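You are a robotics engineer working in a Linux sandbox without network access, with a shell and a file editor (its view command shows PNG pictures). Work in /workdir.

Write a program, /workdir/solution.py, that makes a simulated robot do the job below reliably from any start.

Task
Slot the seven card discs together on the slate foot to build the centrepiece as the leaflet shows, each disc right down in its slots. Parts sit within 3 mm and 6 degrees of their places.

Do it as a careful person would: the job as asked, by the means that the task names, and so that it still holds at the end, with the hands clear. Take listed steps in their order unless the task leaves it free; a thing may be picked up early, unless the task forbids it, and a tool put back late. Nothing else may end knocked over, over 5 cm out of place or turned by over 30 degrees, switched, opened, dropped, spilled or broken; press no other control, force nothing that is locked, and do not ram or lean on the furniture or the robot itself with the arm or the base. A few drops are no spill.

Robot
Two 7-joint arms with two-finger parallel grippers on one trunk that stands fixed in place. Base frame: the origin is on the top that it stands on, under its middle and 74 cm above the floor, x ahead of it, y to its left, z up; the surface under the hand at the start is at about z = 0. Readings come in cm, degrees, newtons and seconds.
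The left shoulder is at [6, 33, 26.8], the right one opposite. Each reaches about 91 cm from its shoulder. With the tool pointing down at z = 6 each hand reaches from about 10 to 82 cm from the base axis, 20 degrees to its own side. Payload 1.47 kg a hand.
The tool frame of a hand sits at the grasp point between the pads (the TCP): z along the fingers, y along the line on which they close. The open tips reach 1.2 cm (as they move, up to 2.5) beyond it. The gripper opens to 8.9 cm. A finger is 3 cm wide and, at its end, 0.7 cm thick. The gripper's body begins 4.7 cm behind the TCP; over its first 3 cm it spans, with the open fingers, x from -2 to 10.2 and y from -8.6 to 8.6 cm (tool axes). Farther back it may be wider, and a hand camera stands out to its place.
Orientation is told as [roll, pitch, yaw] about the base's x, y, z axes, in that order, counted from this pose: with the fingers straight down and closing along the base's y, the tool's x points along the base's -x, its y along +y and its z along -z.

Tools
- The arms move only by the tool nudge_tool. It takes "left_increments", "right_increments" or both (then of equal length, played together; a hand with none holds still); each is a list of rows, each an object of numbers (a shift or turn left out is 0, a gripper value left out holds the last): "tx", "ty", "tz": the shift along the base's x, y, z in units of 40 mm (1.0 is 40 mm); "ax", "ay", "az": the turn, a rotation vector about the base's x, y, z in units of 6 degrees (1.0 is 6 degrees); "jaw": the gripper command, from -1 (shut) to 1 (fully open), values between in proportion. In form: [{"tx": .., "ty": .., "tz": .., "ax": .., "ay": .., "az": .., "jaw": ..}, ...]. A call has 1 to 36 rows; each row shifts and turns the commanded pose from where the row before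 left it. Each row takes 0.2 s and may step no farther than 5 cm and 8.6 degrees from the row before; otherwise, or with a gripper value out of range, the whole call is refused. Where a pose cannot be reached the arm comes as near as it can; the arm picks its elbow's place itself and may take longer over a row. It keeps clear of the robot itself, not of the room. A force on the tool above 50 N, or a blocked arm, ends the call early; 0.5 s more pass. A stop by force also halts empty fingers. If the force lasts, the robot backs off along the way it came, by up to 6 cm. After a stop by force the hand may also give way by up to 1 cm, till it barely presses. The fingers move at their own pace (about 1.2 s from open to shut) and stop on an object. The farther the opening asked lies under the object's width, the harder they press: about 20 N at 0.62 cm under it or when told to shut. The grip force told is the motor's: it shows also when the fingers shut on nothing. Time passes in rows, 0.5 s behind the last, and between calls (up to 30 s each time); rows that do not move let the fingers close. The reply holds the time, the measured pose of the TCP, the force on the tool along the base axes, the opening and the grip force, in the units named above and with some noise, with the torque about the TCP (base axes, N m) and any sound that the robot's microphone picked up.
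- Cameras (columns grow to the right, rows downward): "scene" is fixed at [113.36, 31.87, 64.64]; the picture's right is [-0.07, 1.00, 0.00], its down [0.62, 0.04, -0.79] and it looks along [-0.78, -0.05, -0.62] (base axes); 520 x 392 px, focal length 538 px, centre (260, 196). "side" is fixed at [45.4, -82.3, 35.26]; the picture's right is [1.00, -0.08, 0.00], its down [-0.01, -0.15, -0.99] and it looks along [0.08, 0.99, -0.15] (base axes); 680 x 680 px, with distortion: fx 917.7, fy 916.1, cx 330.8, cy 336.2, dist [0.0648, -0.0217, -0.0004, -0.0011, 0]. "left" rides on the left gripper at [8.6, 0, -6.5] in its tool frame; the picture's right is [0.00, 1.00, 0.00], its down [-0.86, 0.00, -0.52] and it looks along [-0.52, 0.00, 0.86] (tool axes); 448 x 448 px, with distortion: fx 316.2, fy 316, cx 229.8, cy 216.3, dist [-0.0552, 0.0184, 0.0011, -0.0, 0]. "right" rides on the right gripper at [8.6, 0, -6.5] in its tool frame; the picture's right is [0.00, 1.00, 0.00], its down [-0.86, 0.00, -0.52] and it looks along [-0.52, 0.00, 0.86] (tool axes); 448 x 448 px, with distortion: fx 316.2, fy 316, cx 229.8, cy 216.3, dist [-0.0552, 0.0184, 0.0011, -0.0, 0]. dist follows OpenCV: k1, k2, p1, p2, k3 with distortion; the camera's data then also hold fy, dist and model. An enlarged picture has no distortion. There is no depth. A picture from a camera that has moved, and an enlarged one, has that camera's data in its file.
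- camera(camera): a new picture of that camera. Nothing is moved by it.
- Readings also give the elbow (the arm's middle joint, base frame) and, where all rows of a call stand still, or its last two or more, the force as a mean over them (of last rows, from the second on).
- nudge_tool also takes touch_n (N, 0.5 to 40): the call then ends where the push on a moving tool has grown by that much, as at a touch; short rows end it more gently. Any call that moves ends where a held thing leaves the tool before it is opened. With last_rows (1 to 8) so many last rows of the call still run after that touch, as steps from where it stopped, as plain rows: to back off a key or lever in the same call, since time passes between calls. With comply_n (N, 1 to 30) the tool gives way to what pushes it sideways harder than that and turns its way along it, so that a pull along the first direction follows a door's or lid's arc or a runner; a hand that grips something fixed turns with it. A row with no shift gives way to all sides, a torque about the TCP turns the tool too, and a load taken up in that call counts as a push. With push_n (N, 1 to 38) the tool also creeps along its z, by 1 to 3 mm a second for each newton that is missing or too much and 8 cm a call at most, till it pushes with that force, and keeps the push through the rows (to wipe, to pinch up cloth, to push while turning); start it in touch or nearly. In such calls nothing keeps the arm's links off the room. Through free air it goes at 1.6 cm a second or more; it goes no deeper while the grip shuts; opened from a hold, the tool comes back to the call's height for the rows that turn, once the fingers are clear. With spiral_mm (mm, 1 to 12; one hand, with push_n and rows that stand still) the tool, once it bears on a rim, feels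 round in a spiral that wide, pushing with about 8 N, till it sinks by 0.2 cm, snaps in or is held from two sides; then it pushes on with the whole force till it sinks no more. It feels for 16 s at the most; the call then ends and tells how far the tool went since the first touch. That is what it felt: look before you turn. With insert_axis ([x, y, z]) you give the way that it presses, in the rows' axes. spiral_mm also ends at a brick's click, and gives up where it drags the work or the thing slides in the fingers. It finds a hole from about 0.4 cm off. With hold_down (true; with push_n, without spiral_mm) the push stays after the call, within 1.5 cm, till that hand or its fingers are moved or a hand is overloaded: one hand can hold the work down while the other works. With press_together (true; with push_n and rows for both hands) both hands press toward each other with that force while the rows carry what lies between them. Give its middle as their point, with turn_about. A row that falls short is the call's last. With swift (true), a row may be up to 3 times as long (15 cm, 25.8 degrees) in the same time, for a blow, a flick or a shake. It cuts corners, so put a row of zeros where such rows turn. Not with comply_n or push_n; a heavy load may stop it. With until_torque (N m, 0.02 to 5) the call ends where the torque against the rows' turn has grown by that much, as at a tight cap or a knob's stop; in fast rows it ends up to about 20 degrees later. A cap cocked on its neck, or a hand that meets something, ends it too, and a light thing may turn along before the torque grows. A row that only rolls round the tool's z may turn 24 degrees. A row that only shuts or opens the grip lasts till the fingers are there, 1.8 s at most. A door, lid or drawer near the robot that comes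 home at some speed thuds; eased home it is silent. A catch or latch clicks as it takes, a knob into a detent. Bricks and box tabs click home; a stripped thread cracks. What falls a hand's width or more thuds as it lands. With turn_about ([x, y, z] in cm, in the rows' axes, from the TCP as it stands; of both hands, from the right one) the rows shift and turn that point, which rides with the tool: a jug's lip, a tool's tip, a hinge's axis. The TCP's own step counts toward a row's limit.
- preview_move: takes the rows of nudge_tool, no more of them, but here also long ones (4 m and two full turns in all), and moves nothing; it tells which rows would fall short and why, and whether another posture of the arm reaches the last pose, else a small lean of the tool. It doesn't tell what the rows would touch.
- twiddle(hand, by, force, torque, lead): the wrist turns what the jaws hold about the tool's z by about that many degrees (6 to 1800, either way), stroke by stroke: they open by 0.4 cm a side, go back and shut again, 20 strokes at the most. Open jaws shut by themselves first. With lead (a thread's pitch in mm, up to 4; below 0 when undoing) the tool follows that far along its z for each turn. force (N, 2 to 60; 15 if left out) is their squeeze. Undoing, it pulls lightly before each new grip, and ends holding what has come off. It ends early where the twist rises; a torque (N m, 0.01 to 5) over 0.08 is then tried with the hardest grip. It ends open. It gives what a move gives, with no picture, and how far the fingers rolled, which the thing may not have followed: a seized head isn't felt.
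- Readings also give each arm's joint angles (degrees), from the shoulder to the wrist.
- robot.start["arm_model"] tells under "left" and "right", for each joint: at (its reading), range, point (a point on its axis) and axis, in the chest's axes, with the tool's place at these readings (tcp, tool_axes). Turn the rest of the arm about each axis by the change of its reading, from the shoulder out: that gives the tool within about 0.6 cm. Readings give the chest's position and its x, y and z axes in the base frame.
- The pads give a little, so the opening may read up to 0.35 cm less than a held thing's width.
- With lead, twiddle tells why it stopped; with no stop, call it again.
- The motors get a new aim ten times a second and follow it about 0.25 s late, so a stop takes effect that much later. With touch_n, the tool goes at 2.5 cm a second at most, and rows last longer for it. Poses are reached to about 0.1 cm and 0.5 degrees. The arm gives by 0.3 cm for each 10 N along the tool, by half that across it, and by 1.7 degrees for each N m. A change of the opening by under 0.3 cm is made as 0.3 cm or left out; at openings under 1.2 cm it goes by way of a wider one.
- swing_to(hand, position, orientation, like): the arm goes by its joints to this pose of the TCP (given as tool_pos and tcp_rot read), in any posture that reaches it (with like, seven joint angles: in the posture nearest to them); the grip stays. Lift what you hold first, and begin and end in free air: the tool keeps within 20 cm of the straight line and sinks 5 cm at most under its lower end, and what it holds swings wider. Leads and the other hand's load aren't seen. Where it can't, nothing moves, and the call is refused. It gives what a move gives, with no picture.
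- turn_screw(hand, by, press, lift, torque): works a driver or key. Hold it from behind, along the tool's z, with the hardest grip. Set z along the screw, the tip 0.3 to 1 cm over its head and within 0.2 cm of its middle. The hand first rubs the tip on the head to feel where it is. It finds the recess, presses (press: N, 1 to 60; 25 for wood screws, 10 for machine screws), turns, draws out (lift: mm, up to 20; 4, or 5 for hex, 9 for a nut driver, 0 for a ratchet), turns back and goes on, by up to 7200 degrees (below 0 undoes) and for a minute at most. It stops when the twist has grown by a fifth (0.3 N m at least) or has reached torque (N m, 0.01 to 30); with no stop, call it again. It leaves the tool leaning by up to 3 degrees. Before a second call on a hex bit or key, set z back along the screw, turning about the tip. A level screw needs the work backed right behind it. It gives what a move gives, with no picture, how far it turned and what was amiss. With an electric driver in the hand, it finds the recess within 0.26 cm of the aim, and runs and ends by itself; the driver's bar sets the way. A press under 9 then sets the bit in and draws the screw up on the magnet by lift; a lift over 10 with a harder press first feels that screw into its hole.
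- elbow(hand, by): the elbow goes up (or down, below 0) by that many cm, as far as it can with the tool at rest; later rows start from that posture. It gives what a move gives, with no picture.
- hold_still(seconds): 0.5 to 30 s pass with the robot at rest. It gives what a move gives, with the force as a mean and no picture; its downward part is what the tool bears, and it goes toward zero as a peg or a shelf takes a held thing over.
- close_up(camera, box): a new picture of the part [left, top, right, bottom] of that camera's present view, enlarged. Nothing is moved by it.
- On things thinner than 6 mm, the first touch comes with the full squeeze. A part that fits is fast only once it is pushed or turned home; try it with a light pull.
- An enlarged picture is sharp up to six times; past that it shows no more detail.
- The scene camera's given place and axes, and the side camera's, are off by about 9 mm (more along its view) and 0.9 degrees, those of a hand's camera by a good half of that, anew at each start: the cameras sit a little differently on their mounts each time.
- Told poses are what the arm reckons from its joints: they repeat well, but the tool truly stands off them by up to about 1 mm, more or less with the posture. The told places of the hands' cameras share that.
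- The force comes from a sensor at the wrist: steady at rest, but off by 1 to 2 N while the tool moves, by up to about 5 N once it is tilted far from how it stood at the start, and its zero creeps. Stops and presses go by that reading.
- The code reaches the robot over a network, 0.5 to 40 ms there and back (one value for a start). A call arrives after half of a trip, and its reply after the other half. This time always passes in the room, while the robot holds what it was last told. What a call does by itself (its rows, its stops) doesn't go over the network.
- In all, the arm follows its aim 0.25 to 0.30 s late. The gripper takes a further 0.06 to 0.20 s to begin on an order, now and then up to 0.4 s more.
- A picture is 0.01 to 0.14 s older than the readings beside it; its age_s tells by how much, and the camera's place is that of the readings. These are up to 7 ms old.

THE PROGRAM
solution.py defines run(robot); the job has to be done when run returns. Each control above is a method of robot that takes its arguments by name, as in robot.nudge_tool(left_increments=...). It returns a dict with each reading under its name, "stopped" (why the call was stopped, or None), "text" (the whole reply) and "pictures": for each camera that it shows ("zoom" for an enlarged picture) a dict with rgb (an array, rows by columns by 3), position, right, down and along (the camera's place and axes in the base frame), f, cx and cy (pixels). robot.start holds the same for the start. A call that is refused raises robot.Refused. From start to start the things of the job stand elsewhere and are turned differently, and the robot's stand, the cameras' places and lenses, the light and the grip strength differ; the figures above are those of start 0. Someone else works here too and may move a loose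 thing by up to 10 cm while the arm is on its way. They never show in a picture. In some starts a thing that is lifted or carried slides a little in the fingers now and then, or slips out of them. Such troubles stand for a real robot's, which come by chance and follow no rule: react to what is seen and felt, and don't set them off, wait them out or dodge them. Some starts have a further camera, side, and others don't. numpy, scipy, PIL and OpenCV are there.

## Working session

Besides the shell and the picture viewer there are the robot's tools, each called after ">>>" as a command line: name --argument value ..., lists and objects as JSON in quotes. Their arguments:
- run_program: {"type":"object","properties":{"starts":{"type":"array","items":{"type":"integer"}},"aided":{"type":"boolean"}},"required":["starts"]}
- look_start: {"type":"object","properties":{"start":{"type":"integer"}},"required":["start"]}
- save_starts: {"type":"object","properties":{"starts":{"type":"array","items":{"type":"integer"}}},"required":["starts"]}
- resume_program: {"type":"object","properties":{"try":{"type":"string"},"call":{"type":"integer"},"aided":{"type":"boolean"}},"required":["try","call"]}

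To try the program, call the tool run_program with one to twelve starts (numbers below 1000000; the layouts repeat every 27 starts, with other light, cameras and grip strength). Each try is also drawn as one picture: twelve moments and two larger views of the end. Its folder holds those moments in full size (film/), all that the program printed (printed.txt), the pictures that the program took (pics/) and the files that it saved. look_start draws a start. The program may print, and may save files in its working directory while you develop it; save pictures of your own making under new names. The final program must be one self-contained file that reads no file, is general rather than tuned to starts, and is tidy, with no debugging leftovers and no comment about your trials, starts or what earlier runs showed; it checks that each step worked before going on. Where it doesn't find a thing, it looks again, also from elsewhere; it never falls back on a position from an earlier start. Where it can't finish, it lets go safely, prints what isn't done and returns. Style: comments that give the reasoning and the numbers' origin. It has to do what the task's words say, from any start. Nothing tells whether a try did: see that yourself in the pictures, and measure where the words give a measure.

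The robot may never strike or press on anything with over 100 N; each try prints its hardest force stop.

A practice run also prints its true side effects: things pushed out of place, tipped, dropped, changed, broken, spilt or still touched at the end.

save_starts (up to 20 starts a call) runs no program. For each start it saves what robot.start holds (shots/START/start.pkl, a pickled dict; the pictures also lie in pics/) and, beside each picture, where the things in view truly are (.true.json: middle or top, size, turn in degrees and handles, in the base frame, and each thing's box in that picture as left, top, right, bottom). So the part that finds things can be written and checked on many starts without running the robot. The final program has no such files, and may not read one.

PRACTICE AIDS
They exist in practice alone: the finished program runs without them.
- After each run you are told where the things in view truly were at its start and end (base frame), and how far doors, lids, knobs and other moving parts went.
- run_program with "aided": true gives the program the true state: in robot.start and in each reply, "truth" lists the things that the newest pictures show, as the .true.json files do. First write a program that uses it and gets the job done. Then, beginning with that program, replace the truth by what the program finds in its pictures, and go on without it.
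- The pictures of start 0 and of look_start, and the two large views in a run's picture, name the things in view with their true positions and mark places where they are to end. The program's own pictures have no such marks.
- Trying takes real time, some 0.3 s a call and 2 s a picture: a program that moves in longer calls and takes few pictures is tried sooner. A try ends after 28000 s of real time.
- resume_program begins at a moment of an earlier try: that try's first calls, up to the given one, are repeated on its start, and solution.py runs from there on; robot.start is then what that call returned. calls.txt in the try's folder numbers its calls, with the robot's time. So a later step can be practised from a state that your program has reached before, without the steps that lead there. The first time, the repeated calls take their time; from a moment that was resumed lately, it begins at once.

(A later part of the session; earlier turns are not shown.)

View /workdir/runs/061_start137/film.png

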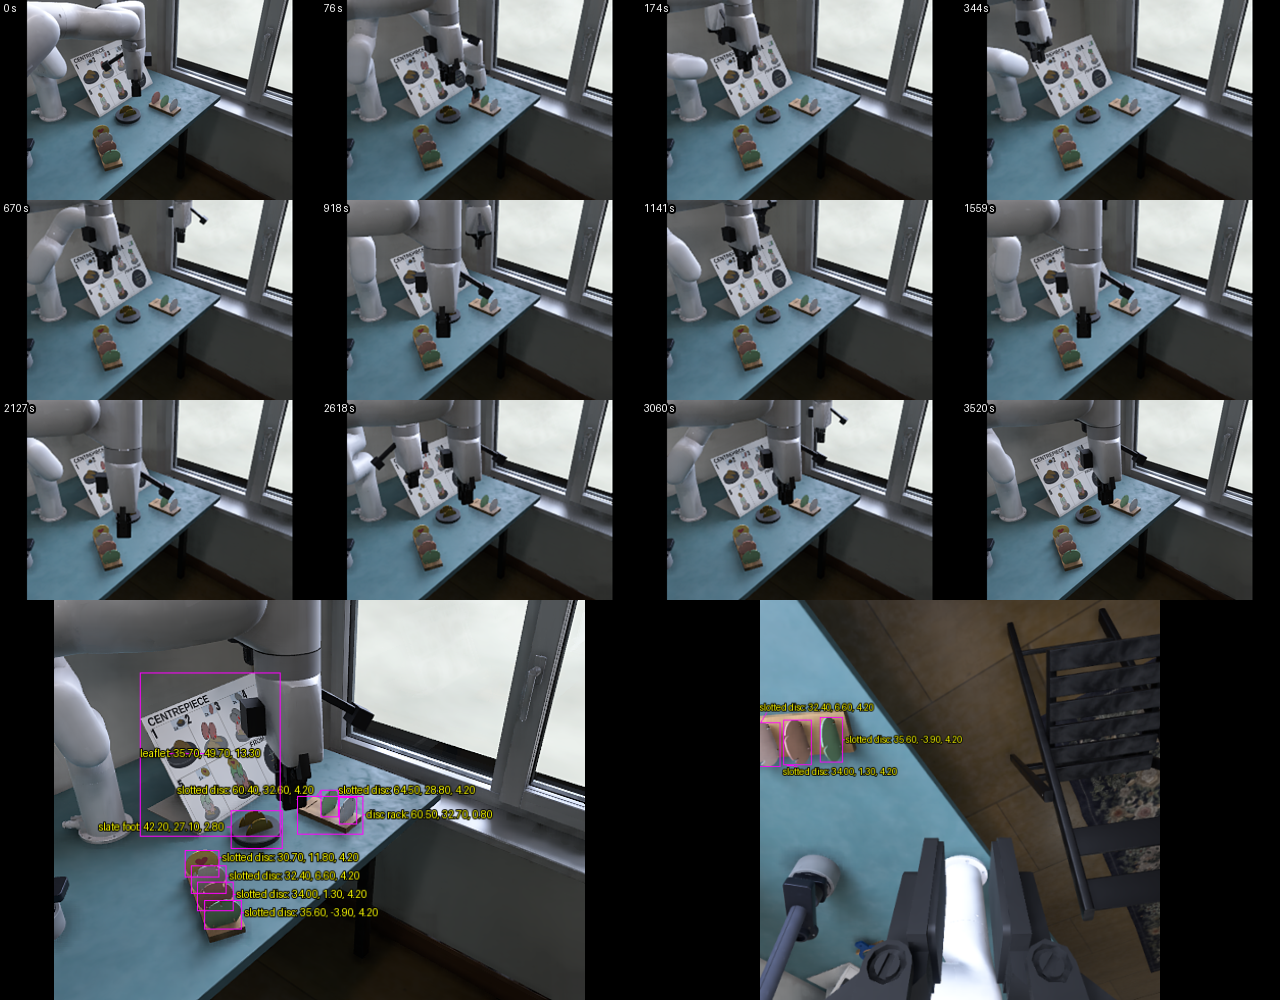

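```bash
cd /workdir; python3 dev/calls.py 061_start137 40 95; ls; cat dev/calls.py
```

```text
40 None close_up left   
41 62.4 nudge_tool left d[0 0 0] jaw-0.5955056179775281 at [53.24, 46.12, 25.24] [-0.1, -0.1, -73.0] w1.85 g0.1 F[-0.2, 0.4, -0.1]   
42 64.9 swing_to left -> [56.29 36.23 18.43] like [ -2.   8.  -1. 115.  -1.  56.  44.] at [56.31, 36.23, 18.49] [-0.2, 1.9, -133.1] w1.85 g0.1 F[-0.3, 0.4, -0.3] [ -5.   8.   2. 115.  -2.  56.  45.]  
43 68.2 nudge_tool left d[-0.02  0.   -7.06] jaw at [56.23, 36.33, 11.39] [-0.2, 1.9, -133.1] w1.85 g0.0 F[-0.7, 0.1, 0.1]   
44 69.4 nudge_tool left d[ 0.04 -0.06  0.02] jaw at [56.3, 36.21, 11.39] [-0.2, 1.9, -133.1] w1.85 g0.1 F[-0.2, 0.2, -0.3]   
45 70.4 hold_still    
46 None close_up left   
47 73.1 nudge_tool left d[ 0.08  0.15 -4.45] jaw at [56.36, 36.38, 6.95] [0.1, 1.5, -133.0] w1.85 g0.0 F[-0.3, 0.3, 0.1]   
48 74.6 hold_still    
49 76.0 nudge_tool left d[0 0 0] jaw-1.0 at [56.37, 36.38, 6.97] [0.1, 1.6, -133.0] w0.24 g24.5 F[-0.5, 0.3, 0.1]   
50 77.3 nudge_tool left d[0. 0. 2.] jaw at [56.33, 36.34, 8.99] [0.2, 1.6, -133.0] w0.28 g0.2 F[0.1, 0.0, 0.1]   
51 79.2 nudge_tool left d[0. 0. 7.] jaw at [56.36, 36.36, 15.92] [0.1, 1.6, -133.0] w0.24 g24.7 F[-0.1, 0.2, 0.1]   
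52 81.0 swing_to left -> [56.39 48.39 38.  ] like [-17.  11.   0.  78.  -0.  91.  73.] at [56.38, 48.4, 37.95] [0.0, -0.1, -90.2] w0.24 g25.2 F[-0.1, 0.5, -0.4] [-16.  11.  -1.  78.   0.  91.  73.]  
53 82.0 hold_still    
54 None camera left   
55 84.6 swing_to left -> [56.66 36.26 19.21] like [ -5.   9.   1. 112.  -0.  59.  30.] at [56.69, 36.29, 19.22] [0.1, 0.0, -146.4] w0.24 g24.5 F[0.2, 0.0, 0.2] [ -4.   9.   1. 112.  -0.  59.  30.]  
56 85.7 hold_still    
57 None close_up left   
58 89.6 swing_to left -> [56.88 36.65 18.58] like [ -2.  10.  -2. 112.   0.  58. 138.] at [56.87, 36.66, 18.54] [0.1, -0.1, -37.7] w0.24 g24.5 F[-0.3, 0.1, -0.3] [ -2.  10.  -2. 112.   0.  58. 138.]  
59 90.6 hold_still    
60 None close_up left   
61 99.1 swing_to left -> [56.1  31.1  20.63] like [  -0.    7.    2.  112.   -0.   61. -122.] at [56.08, 31.18, 20.59] [-0.1, 0.1, 55.8] w0.24 g24.9 F[-0.3, 0.0, 0.2] [  -2.    7.    4.  112.   -0.   61. -122.]  
62 100.1 hold_still    
63 None close_up left   
64 104.4 swing_to left -> [55.94 30.6  19.08] like [   0.    8.    3.  114.   -0.   58. -118.] at [55.96, 30.59, 19.06] [-0.2, 0.1, 58.5] w0.24 g24.5 F[-0.2, 0.5, -0.3] [  -2.    8.    4.  114.   -0.   58. -118.]  
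65 105.5 hold_still    
66 None close_up left   
67 107.9 swing_to left -> [50.39 26.   38.  ] like [  10.   -5.   -1.   97.   -0.   88. -111.] at [50.37, 25.98, 37.96] [-0.1, -0.2, 59.9] w0.24 g24.4 F[-0.4, 0.0, 0.4] [   2.   -5.    7.   98.    0.   87. -112.]  
68 108.9 hold_still    
69 None camera left   
70 111.8 swing_to left -> [56.39 42.39 38.  ] like [ -11.    8.    1.   82.   -0.   90. -100.] at [56.39, 42.35, 37.95] [-0.1, -0.1, 90.1] w0.24 g24.8 F[-0.4, 0.2, -0.3] [  -8.    8.   -3.   82.    0.   90. -101.]  
71 112.9 hold_still    
72 None camera left   
73 115.5 swing_to left -> [56.51 57.49 33.03] like [ -26.   17.   -0.   78.    0.   85. -122.] at [56.51, 57.49, 32.96] [-0.2, 0.0, 84.1] w0.24 g24.8 F[-0.4, 0.5, -0.2] [ -26.   17.    0.   78.    0.   84. -122.]  
74 116.5 hold_still    
75 None close_up left   
76 119.2 swing_to left -> [63.39 17.34 38.  ] like [  15.   31.    1.   50.   -1.  100. -104.] at [63.38, 17.12, 37.96] [0.0, 0.0, 60.0] w0.24 g24.4 F[-0.5, 0.2, -0.3] [  13.   31.    4.   50.   -2.  100. -104.]  
77 120.2 hold_still    
78 None camera left   
79 123.4 swing_to right -> [ 42.63 -31.64  40.36] like [-30. -20.  30. 105.   0.  95.   0.] at [42.63, -31.68, 40.3] [10.0, -2.6, 178.0] w1.75 g0.1 F[0.1, 0.2, 0.0] [-28. -20.  29. 105.  -1.  95.   1.]  
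80 124.9 swing_to left -> [45.39 -0.66 38.  ] like [ 40.   9.   0.  80.  -0.  90. -80.] at [45.31, -0.72, 38.0] [0.0, 0.0, 60.1] w0.24 g24.2 F[0.1, 0.3, 0.0] [ 39.   9.   1.  80.  -0.  90. -79.]  
81 125.9 hold_still    
82 None camera left   
83 129.5 swing_to left -> [60.39 36.39 38.  ] like [-4. 16.  1. 72. -0. 92. -4.] at [60.41, 36.36, 37.96] [0.1, 0.1, 179.7] w0.24 g24.7 F[-0.2, 0.1, -0.2] [-2. 16. -1. 72.  0. 92. -4.]  
84 130.5 hold_still    
85 None camera left   
86 136.3 swing_to left -> [45.39 55.34 38.  ] like [ -61.   -5.   30.   96.    2.   88. -152.] at [45.37, 55.35, 38.0] [-0.1, -0.1, 60.3] w0.24 g24.9 F[0.0, -0.1, -0.3] [ -54.   -5.   24.   97.    2.   87. -151.]  
87 137.3 hold_still    
88 None camera left   
89 140.2 swing_to left -> [33.   -5.32 38.  ] like [ -6.  -2.  59.  93.   2.  88. -96.] at [50.8, 21.88, 37.76] [0.4, 0.5, 43.6] w0.0 g20.0 F[-1.7, -12.2, -1.3] [ -28.   -2.   40.   94.    2.   88. -124.] stopped (left hand): the held thing left the tool; the commanded pose is now the measured  thud
90 141.5 swing_to left -> [33.   -5.32 38.  ] like [ -6.  -2.  59.  93.   2.  88. -96.] at [32.89, -5.44, 38.02] [0.0, 0.1, 29.9] w0.0 g20.4 F[0.2, 0.2, 0.3] [ -5.  -2.  59.  93.   1.  88. -96.]  thud
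91 142.5 hold_still    
92 None camera left   
93 147.2 swing_to left -> [48.59 45.39 40.5 ] like [ 45.  -5. -60.  90.   0.  95.   0.] at [48.58, 45.45, 40.55] [4.4, -2.6, -165.3] w0.0 g20.3 F[0.0, 0.1, -0.3] [ 41.  -4. -57.  90.   1.  95.  -1.]  
94 150.0 swing_to right -> [11.48 17.39 38.  ] like [ 67.   7.  19.  83.  -2.  90. -94.] at [11.41, 17.43, 38.02] [0.2, 0.0, 0.0] w1.75 g0.1 F[0.3, 0.1, 0.0] [ 64.   7.  22.  84.  -3.  89. -94.]  
95 151.0 hold_still    
dev
old
pics
runs
shots
snaps
solution.py
src
start0
view
"""python3 dev/calls.py RUN from to"""
import sys,pickle,glob,numpy as np
np.set_printoptions(precision=2,suppress=True,linewidth=200,legacy='1.25')
st,L=pickle.load(open(glob.glob(f'/workdir/runs/{sys.argv[1]}*')[0]+'/log.pkl','rb'))
a,b=int(sys.argv[2]),int(sys.argv[3])
for i,(n,k,r) in enumerate(L,1):
    if not a<=i<=b: continue
    if isinstance(r,str): print(i,n,'REFUSED',r[:200]); continue
    h=k.get('hand') or ('left' if 'left_increments' in k else 'right' if 'right_increments' in k else k.get('camera'))
    s=f"{i} {r.get('time')} {n} {h or ''} "
    if n=='swing_to': s+=f"-> {np.array(k['position'])} like {np.round(k['like'])} "
    if n=='nudge_tool':
        rows=k[h+'_increments']; s+=f"d{np.array([4*sum(x.get(c,0) for x in rows) for c in ('tx','ty','tz')])} jaw{rows[0].get('jaw','')} "[:60]
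    if h in('left','right') and h+'_tool_pos' in r: s+=f"at {r[h+'_tool_pos']} {r[h+'_tcp_rot']} w{r[h+'_gripper_width']} g{r[h+'_grip_force']} F{r[h+'_ft_force']} "
    if n=='swing_to': s+=str(np.round(r[h+'_joint angles']))
    print(s,(r.get('stopped') or '')[:90], r.get('heard') or '')
```

```bash
cd /workdir; cat src/f_body.py
```

```text
# ---------------------------------------------------------------- moving and looking

GAP = 1.8                       # the jaws' opening round a disc's faces: room for 7 mm of error each side
RIM_GAP = 2 * RADIUS + 0.7      # and round its rim: little more, for the tips go forward as the jaws shut
RIM_PINCH = 2 * RADIUS - 0.16   # this presses on a rim with 2 to 4 N; the full 20 would pop the disc out or buckle it
WALL_MARGIN = 4.0               # a wall may stand right at the table's edge, which the pictures place to about 2
# One finger as the hand's camera sees it (tool y, and z from its tip), a little too large; it hides things.
FINGER = Plate([(-0.05, 0.1), (-0.05, -7), (3.8, -7), (2.4, -3.4), (1.6, -3.2), (1.6, -1.1), (0.8, -1.1), (0.8, 0.1)],
               3.4, 2.0)


def other(hand):
    return HANDS[hand == HANDS[0]]


def fingers(tool, opening):
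    return [(FINGER, tool @ pose(y=side * opening / 2, z=tip_reach(opening), yaw=side * 90)) for side in (-1, 1)]


class Hold:
    """A disc in a hand; `place` is its pose in the tool's frame."""

    def __init__(self, hand, disc, place):
        self.hand, self.disc, self.place = hand, disc, place
        self.by_rim = bool(abs(place[1, 1]) < 0.5)
        self.width, self.opening = (2 * RADIUS, RIM_GAP) if self.by_rim else (THICK, GAP)

    def spin(self):
        """Of a disc held by its faces: the turn about the tool's y from the fingers' direction to its top."""
        return math.degrees(math.atan2(self.place[0, 2], self.place[2, 2]))

    def squared(self):
        """The hold once the pads have pushed the disc to their middle and, if they meet its faces, flat."""
        x, _, z = self.place[:3, 3]
        if self.by_rim:
            return Hold(self.hand, self.disc, pose(y=-self.place[1, 3]) @ self.place)
        return Hold(self.hand, self.disc, pose(x, 0, z, spin=self.spin()))


class Body:
    """The robot: its readings, its moves and its cameras."""

    def __init__(self, robot, things):
        self.robot, self.things, self.readings = robot, things, dict(robot.start)
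        self.arms = {hand: Arm(robot.start["arm_model"][hand], robot.start["chest position"]) for hand in HANDS}
        self.lenses = {name: View(picture) for name, picture in robot.start["pictures"].items()}
        self.mounts = {hand: inv(self.tool(hand)) @ self.lenses[hand].camera for hand in HANDS}
        self.camera_errors = {}     # from a hand camera's told pose to its true one, once measured
        self.table_tints = {}       # for each camera, the table's tint in each whole picture
        self.floor = 0.0            # the hands stay above this while a thing's place is unknown
        self.load = None            # the hold on the disc that is being carried
        self.exits = {}             # for a hand that is at work, the pose to draw back to; None for straight up
        self.failed = []            # (hand, pose) of strokes and looks that came to nothing
        arms = np.vstack([self.spheres(hand) for hand in HANDS])
        # No wall stands where the arms are, nor where their shoulders turn.
        self.free = hull(circles(np.vstack([arms, *((*arm.shoulder, 13) for arm in self.arms.values())])))
        self.table = circles([(*arm.shoulder, 5) for arm in self.arms.values()])       # points that span what is known of it
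        # The trunk's socket and the arms' columns; and with them the columns' flanges.
        self.posts = [upright(0, 0, 5, 5)] + [upright(*arm.shoulder[:2], 5, 20) for arm in self.arms.values()]
        self.bases = self.posts + [upright(*arm.shoulder[:2], 6.3, 1.3) for arm in self.arms.values()]
        cameras = [(*lens.camera[:3, 3], 4) for lens in self.lenses.values()]
        self.fixtures = np.vstack([TRUNK_BALLS, *(ball for ball in cameras if cdist([ball[:3]], arms[:, :3]).min() > 13)])

    def call(self, control, **arguments):
        """Use a control; every reply is checked for a disc that is no longer in the fingers."""
        reply = getattr(self.robot, control)(**arguments)
        self.readings.update(reply)
        if self.load and not self.grips(self.load):
            load, self.load = self.load, None
            raise Astray(load.disc, (self.tool(load.hand) @ load.place)[:3, 3], "has slipped out of the fingers")
        return reply

    def tool(self, hand):
        T = pose(*self.readings[hand + "_tool_pos"])
        T[:3, :3] = Rotation.from_euler("xyz", self.readings[hand + "_tcp_rot"], degrees=True).as_matrix()
        return T @ DOWN

    def joints(self, hand):
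        return np.array(self.readings[hand + "_joint angles"], float)

    def opening(self, hand):
        return self.readings[hand + "_gripper_width"]

    def spheres(self, hand, last_link=7):
        arm = self.arms[hand]
        return np.c_[arm.centres(self.joints(hand))[0], arm.radii][arm.link <= last_link]

    def known(self):
        return [thing for thing in self.things if thing.T is not None]

    def solids(self, without=None):
        return [solid for thing in self.known() for solid in thing.solids(without=without)]

    def hindrances(self, without=None):
        """What the fingers have to miss; the robot stops them 2 short of its own posts."""
        return self.solids(without) + self.bases + grown(self.posts, 2.2)

    def plates(self, without=None):
        return [plate for thing in self.known() for plate in thing.plates(without)]

    def strays(self):
        return [plate for thing in self.known() if isinstance(thing, Stray) for plate in thing.plates()]

    # The jaws

    def jaws(self, hand, opening):
        self.call("nudge_tool", **{hand + "_increments": [{"jaw": 2 * opening / FULL_OPENING - 1}]})
        self.arms[hand].cover(max(opening, GAP))

    def grips(self, hold):
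        """Whether the fingers press on something of the disc's size."""
        opening, force = self.opening(hold.hand), self.readings[hold.hand + "_grip_force"]
        if hold.by_rim:
            # So light a pinch shows partly as force, partly as jaws that stop short; empty ones reach their aim.
            return opening < hold.width + 0.2 and force + 20 * (opening - RIM_PINCH) > 1.3
        return THICK / 2 < opening < 2 * THICK and force > 2

    def weight(self, hand):
        """What the wrist bears, to about 0.1 N, from a zero that creeps."""
        return -self.call("hold_still", seconds=1.0)[hand + "_ft_force"][2]

    def pinch(self, hold):
        self.jaws(hold.hand, RIM_PINCH if hold.by_rim else 0)
        if not self.grips(hold):
            self.call("hold_still", seconds=0.5)        # the gripper now and then begins late
        if not self.grips(hold):
            print("   pinch", self.opening(hold.hand), self.readings[hold.hand + "_grip_force"])  #D
            self.jaws(hold.hand, hold.opening)
            raise Trouble(f"the fingers did not close on the {hold.disc.colour} disc")

    def let_go(self):
        load, self.load = self.load, None
        self.jaws(load.hand, load.opening)
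        return load

    # Straight moves, close to the work

    def nudge(self, hand, strides, **options):
        """Play shifts and turns as rows, whose units are 4 cm and 6 degrees; returns why they were stopped, if they were."""
        rows = [dict(zip(("tx", "ty", "tz", "ax", "ay", "az"), (row / (4, 4, 4, 6, 6, 6)).tolist())) for row in strides]
        stopped = self.call("nudge_tool", **{hand + "_increments": rows}, **options)["stopped"]
        if stopped and "on something outside" in stopped:
            raise Bump(f"the {hand} arm was stopped on its way: {stopped}")
        return stopped

    def move(self, hand, T, step=2.5, rest=0, **options):
        """Go straight to T, and stand still for `rest` rows."""
        whole = stride(self.tool(hand), T)
        count = max(1, math.ceil(np.linalg.norm(whole[:3]) / step), math.ceil(np.linalg.norm(whole[3:]) / 6))
        return self.nudge(hand, [whole / count] * count + [np.zeros(6)] * rest, **options)

    def lift(self, hand, rise, **options):
        return self.move(hand, pose(z=rise) @ self.tool(hand), **options)

    def settle(self, hand, T, point):
        """Bring a point of the tool to where it is at T, as closely as the joints' friction lets it."""
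        for _ in range(4):
            here = self.tool(hand)
            miss = carry(T, point) - carry(here, point)
            askew = apart(T, here) > 0.4
            if np.linalg.norm(miss[:2]) < 0.05 and abs(miss[2]) < 0.12 and not askew:
                break
            # A joint that comes unstuck overshoots, so a small miss is only made up in part.
            self.move(hand, T if askew or np.linalg.norm(miss) > 0.2 else pose(*0.6 * miss) @ here, rest=2)
        return np.linalg.norm(carry(T, point) - carry(self.tool(hand), point))

    def reach(self, hand, T, point):
        """Go to T with a light touch, where nothing should be in the way."""
        if self.move(hand, T, touch_n=5):
            raise Trouble(f"the {hand} hand touched something on its way")
        if self.settle(hand, T, point) > 0.25:
            raise NoWay(f"the {hand} arm falls short")

    def exit(self, hand):
        return above(self.tool(hand), self.solids()) if self.exits[hand] is None else self.exits[hand]

    def withdraw(self):
        """Draw back any hand that is at work."""
        for hand in list(self.exits):
            far = self.exit(hand)
            if self.move(hand, far):        # a disc that has just been lost can end a move once more
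                self.move(hand, far)
            del self.exits[hand]

    # Swings, through free air

    def planner(self, hand, alone=False):
        """alone: as if the other arm, apart from its column, had already made room, unless it is at work."""
        # Nor does a wall stand where a hand is meant to work, or where the leaflet's reader would sit.
        spots = [(*carry(thing.T, (0, -80, 0)), 20) if isinstance(thing, Leaflet) else (*where[:3, 3], 14)
                 for thing in self.known() if not isinstance(thing, Stray) for where, _ in thing.solids()]
        table = shrunk(self.table, WALL_MARGIN, np.mean([arm.shoulder[:2] for arm in self.arms.values()], 0))
        area = ConvexHull(np.vstack([self.free, table, circles(spots)]))
        spheres = self.spheres(other(hand), 1 if alone and other(hand) not in self.exits else 7)
        if other(hand) in self.exits:
            back = (self.exit(other(hand)) - self.tool(other(hand)))[:3, 3]
            spheres = np.vstack([spheres, spheres[self.arms[other(hand)].link >= 4] + (*back, 0)])
        # A disc is carried low, so that it would not fall far; an empty hand keeps farther off.
        comfort = 3 if self.load and self.load.hand == hand else 5
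        return Planner(self.arms[hand], self.solids(), np.vstack([self.fixtures, spheres]), area, self.floor, comfort,
                       [there for used, there in self.failed if used == hand])

    def creep(self, hand, goal):
        """Lead the tool along the first 45 degrees of a swing, in small rows; the joints follow within about 10."""
        start = self.joints(hand)
        travel = max(np.abs(goal - start).max(), 1.5)
        shares = np.arange(0, min(travel, 45) + 0.1, 1.5) / travel
        path = self.arms[hand].frames(start + np.outer(shares, goal - start))[:, 7]
        self.nudge(hand, [stride(a, b) for a, b in zip(path, path[1:])])
        print("   crept", start.round(), goal.round(), (self.joints(hand) - start - shares[-1] * (goal - start)).round())  #D

    def swing(self, hand, goal):
        """Go to a posture by a clear way; the way is planned anew wherever the arm did otherwise."""
        arm, refused, way = self.arms[hand], [], []
        for _ in range(24):
            way = way or self.planner(hand).way(self.joints(hand), goal, refused)
            q = way.pop(0)
            T = arm.tool(q)
            orientation = Rotation.from_matrix((T @ DOWN)[:3, :3]).as_euler("xyz", degrees=True)
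            try:
                stopped = self.call("swing_to", hand=hand, position=T[:3, 3].tolist(),
                                    orientation=orientation.tolist(), like=q.tolist())["stopped"]
            except self.robot.Refused:
                # With a load, swing_to turns down some ways that are clear; of every third, rows do a part instead.
                refused, way = refused + [q], []
                if len(refused) == 3:
                    refused = []
                    self.creep(hand, q)
                continue
            if stopped and "left the tool" not in stopped:
                raise Bump(f"the {hand} arm was stopped on its way: {stopped}")
            if not way and not stopped:
                return
            if stopped or np.abs(self.joints(hand) - q).max() > 8:
                way = []
        raise NoWay(f"the {hand} arm found no way")

    def make_room(self, hand, postures):
        """Move the other arm aside if it is close to any of these postures."""
        idle, arm = self.arms[other(hand)], self.arms[hand]
        used, radii = arm.centres(postures).reshape(-1, 3), np.tile(arm.radii, len(postures))
        movable = idle.link >= 2

        def crowding(q):
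            gaps = (cdist(idle.centres(q)[0, movable], used) - radii).min(1) - idle.radii[movable]
            wanted = np.where(idle.link[movable] > 2, 10, 5)
            return np.max(np.maximum(wanted - gaps, 0) ** 2 / 2 + 20 * np.maximum(2.5 - gaps, 0))

        now = self.joints(other(hand))
        if crowding(now) < 3 or other(hand) in self.exits:
            return
        # Resting postures, with the hand high and pointing down.  While the upper arm stands about upright,
        # joints 1 and 3 can turn against each other, which swings the shoulder's bulge out of the way.
        rests = np.array([(idle.mirror * bearing - twisted, back, twisted, 85 - back, 0, 95, 0)
                          for bearing in range(-105, 106, 15) for back in (-5, -20) for twisted in range(-90, 91, 30)], float)
        rests = rests[np.all((rests > idle.low + 10) & (rests < idle.high - 10), axis=1)]
        planner = self.planner(other(hand))
        costs = planner.risk(rests) + [crowding(q) + planner.overhang(np.linspace(now, q, 7)).max(initial=0) for q in rests]
        costs += np.abs(rests[:, 2]) / 45 + np.abs(rests - now)[:, :6].max(1) / 60
        for best in np.argsort(costs)[:4]:
            if costs[best] < crowding(now):
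                with contextlib.suppress(NoWay):
                    return self.swing(other(hand), rests[best])

    def go(self, hand, posture, then=()):
        """Swing to a posture, with room for the postures that are to follow it."""
        self.make_room(hand, np.vstack([np.linspace(self.joints(hand), posture, 6), *then]))
        self.swing(hand, posture)

    def begin(self, hand, stroke, then=()):
        """Swing to the top of a stroke."""
        if stroke.cost == np.inf:
            raise NoWay(f"the {hand} hand cannot work there")
        self.go(hand, stroke.at_far, [stroke.at_work, *then])
        self.exits[hand] = None

    def visit(self, choices, near=None):
        """Go to the handiest of several (penalty, hand, pose); returns that hand."""
        planners, options = {hand: self.planner(hand, alone=True) for hand in HANDS}, []
        for penalty, hand, T in sorted(choices, key=lambda choice: choice[0]):
            if len(options) >= 3 and penalty > options[2][0]:
                break
            cost, q = planners[hand].posture(T, self.joints(hand) if near is None else near)
            if cost < np.inf:
                options.append((penalty + cost + planners[hand].discredit(T), hand, q))
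                options.sort(key=lambda option: option[0])
        for _, hand, q in options[:3]:
            try:
                self.go(hand, q)
                return hand
            except NoWay:
                pass
        raise NoWay("no hand can get to a place to look from")

    # Pictures

    def look(self, camera, points=None, still=False):
        """A picture of the present view, enlarged to just take in these points."""
        lens, box = self.lenses[camera], None
        if camera in HANDS:
            if not still:
                self.call("hold_still", seconds=0.5)        # the arm trails its aim, the picture the readings
            lens.camera = self.tool(camera) @ self.mounts[camera]
        if points is not None:
            pixels = lens.project(points)
            low, high = np.clip([pixels.min(0) - 10, pixels.max(0) + 10], 0, lens.size)
            if np.all(high - low > 20) and np.all(high - low < 0.9 * lens.size):
                box = [*np.floor(low).astype(int).tolist(), *np.ceil(high).astype(int).tolist()]
        if box:
            view = View(self.call("close_up", camera=camera, box=box)["pictures"]["zoom"])
        else:
            view = View(self.call("camera", camera=camera)["pictures"][camera])
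        if camera in HANDS:
            view.camera = view.camera @ self.camera_errors.get(camera, np.eye(4))
            view.in_front = fingers(self.tool(camera), self.opening(camera))
        standing = [self.spheres(hand, 4 if hand == camera else 7) for hand in HANDS]
        view.blank(np.vstack([TRUNK_BALLS, *standing]), grown(self.bases, 0.6))
        # Colours are judged against the table's, which only whole pictures show enough of.
        seen = self.table_tints.setdefault(camera, [])
        if not box:
            seen.append(table_tint(view))
        view.balance = np.median(seen or [table_tint(view)], 0)
        if not box:
            self.table = hull(np.vstack([self.table, table_spots(view)]))
        return view
```

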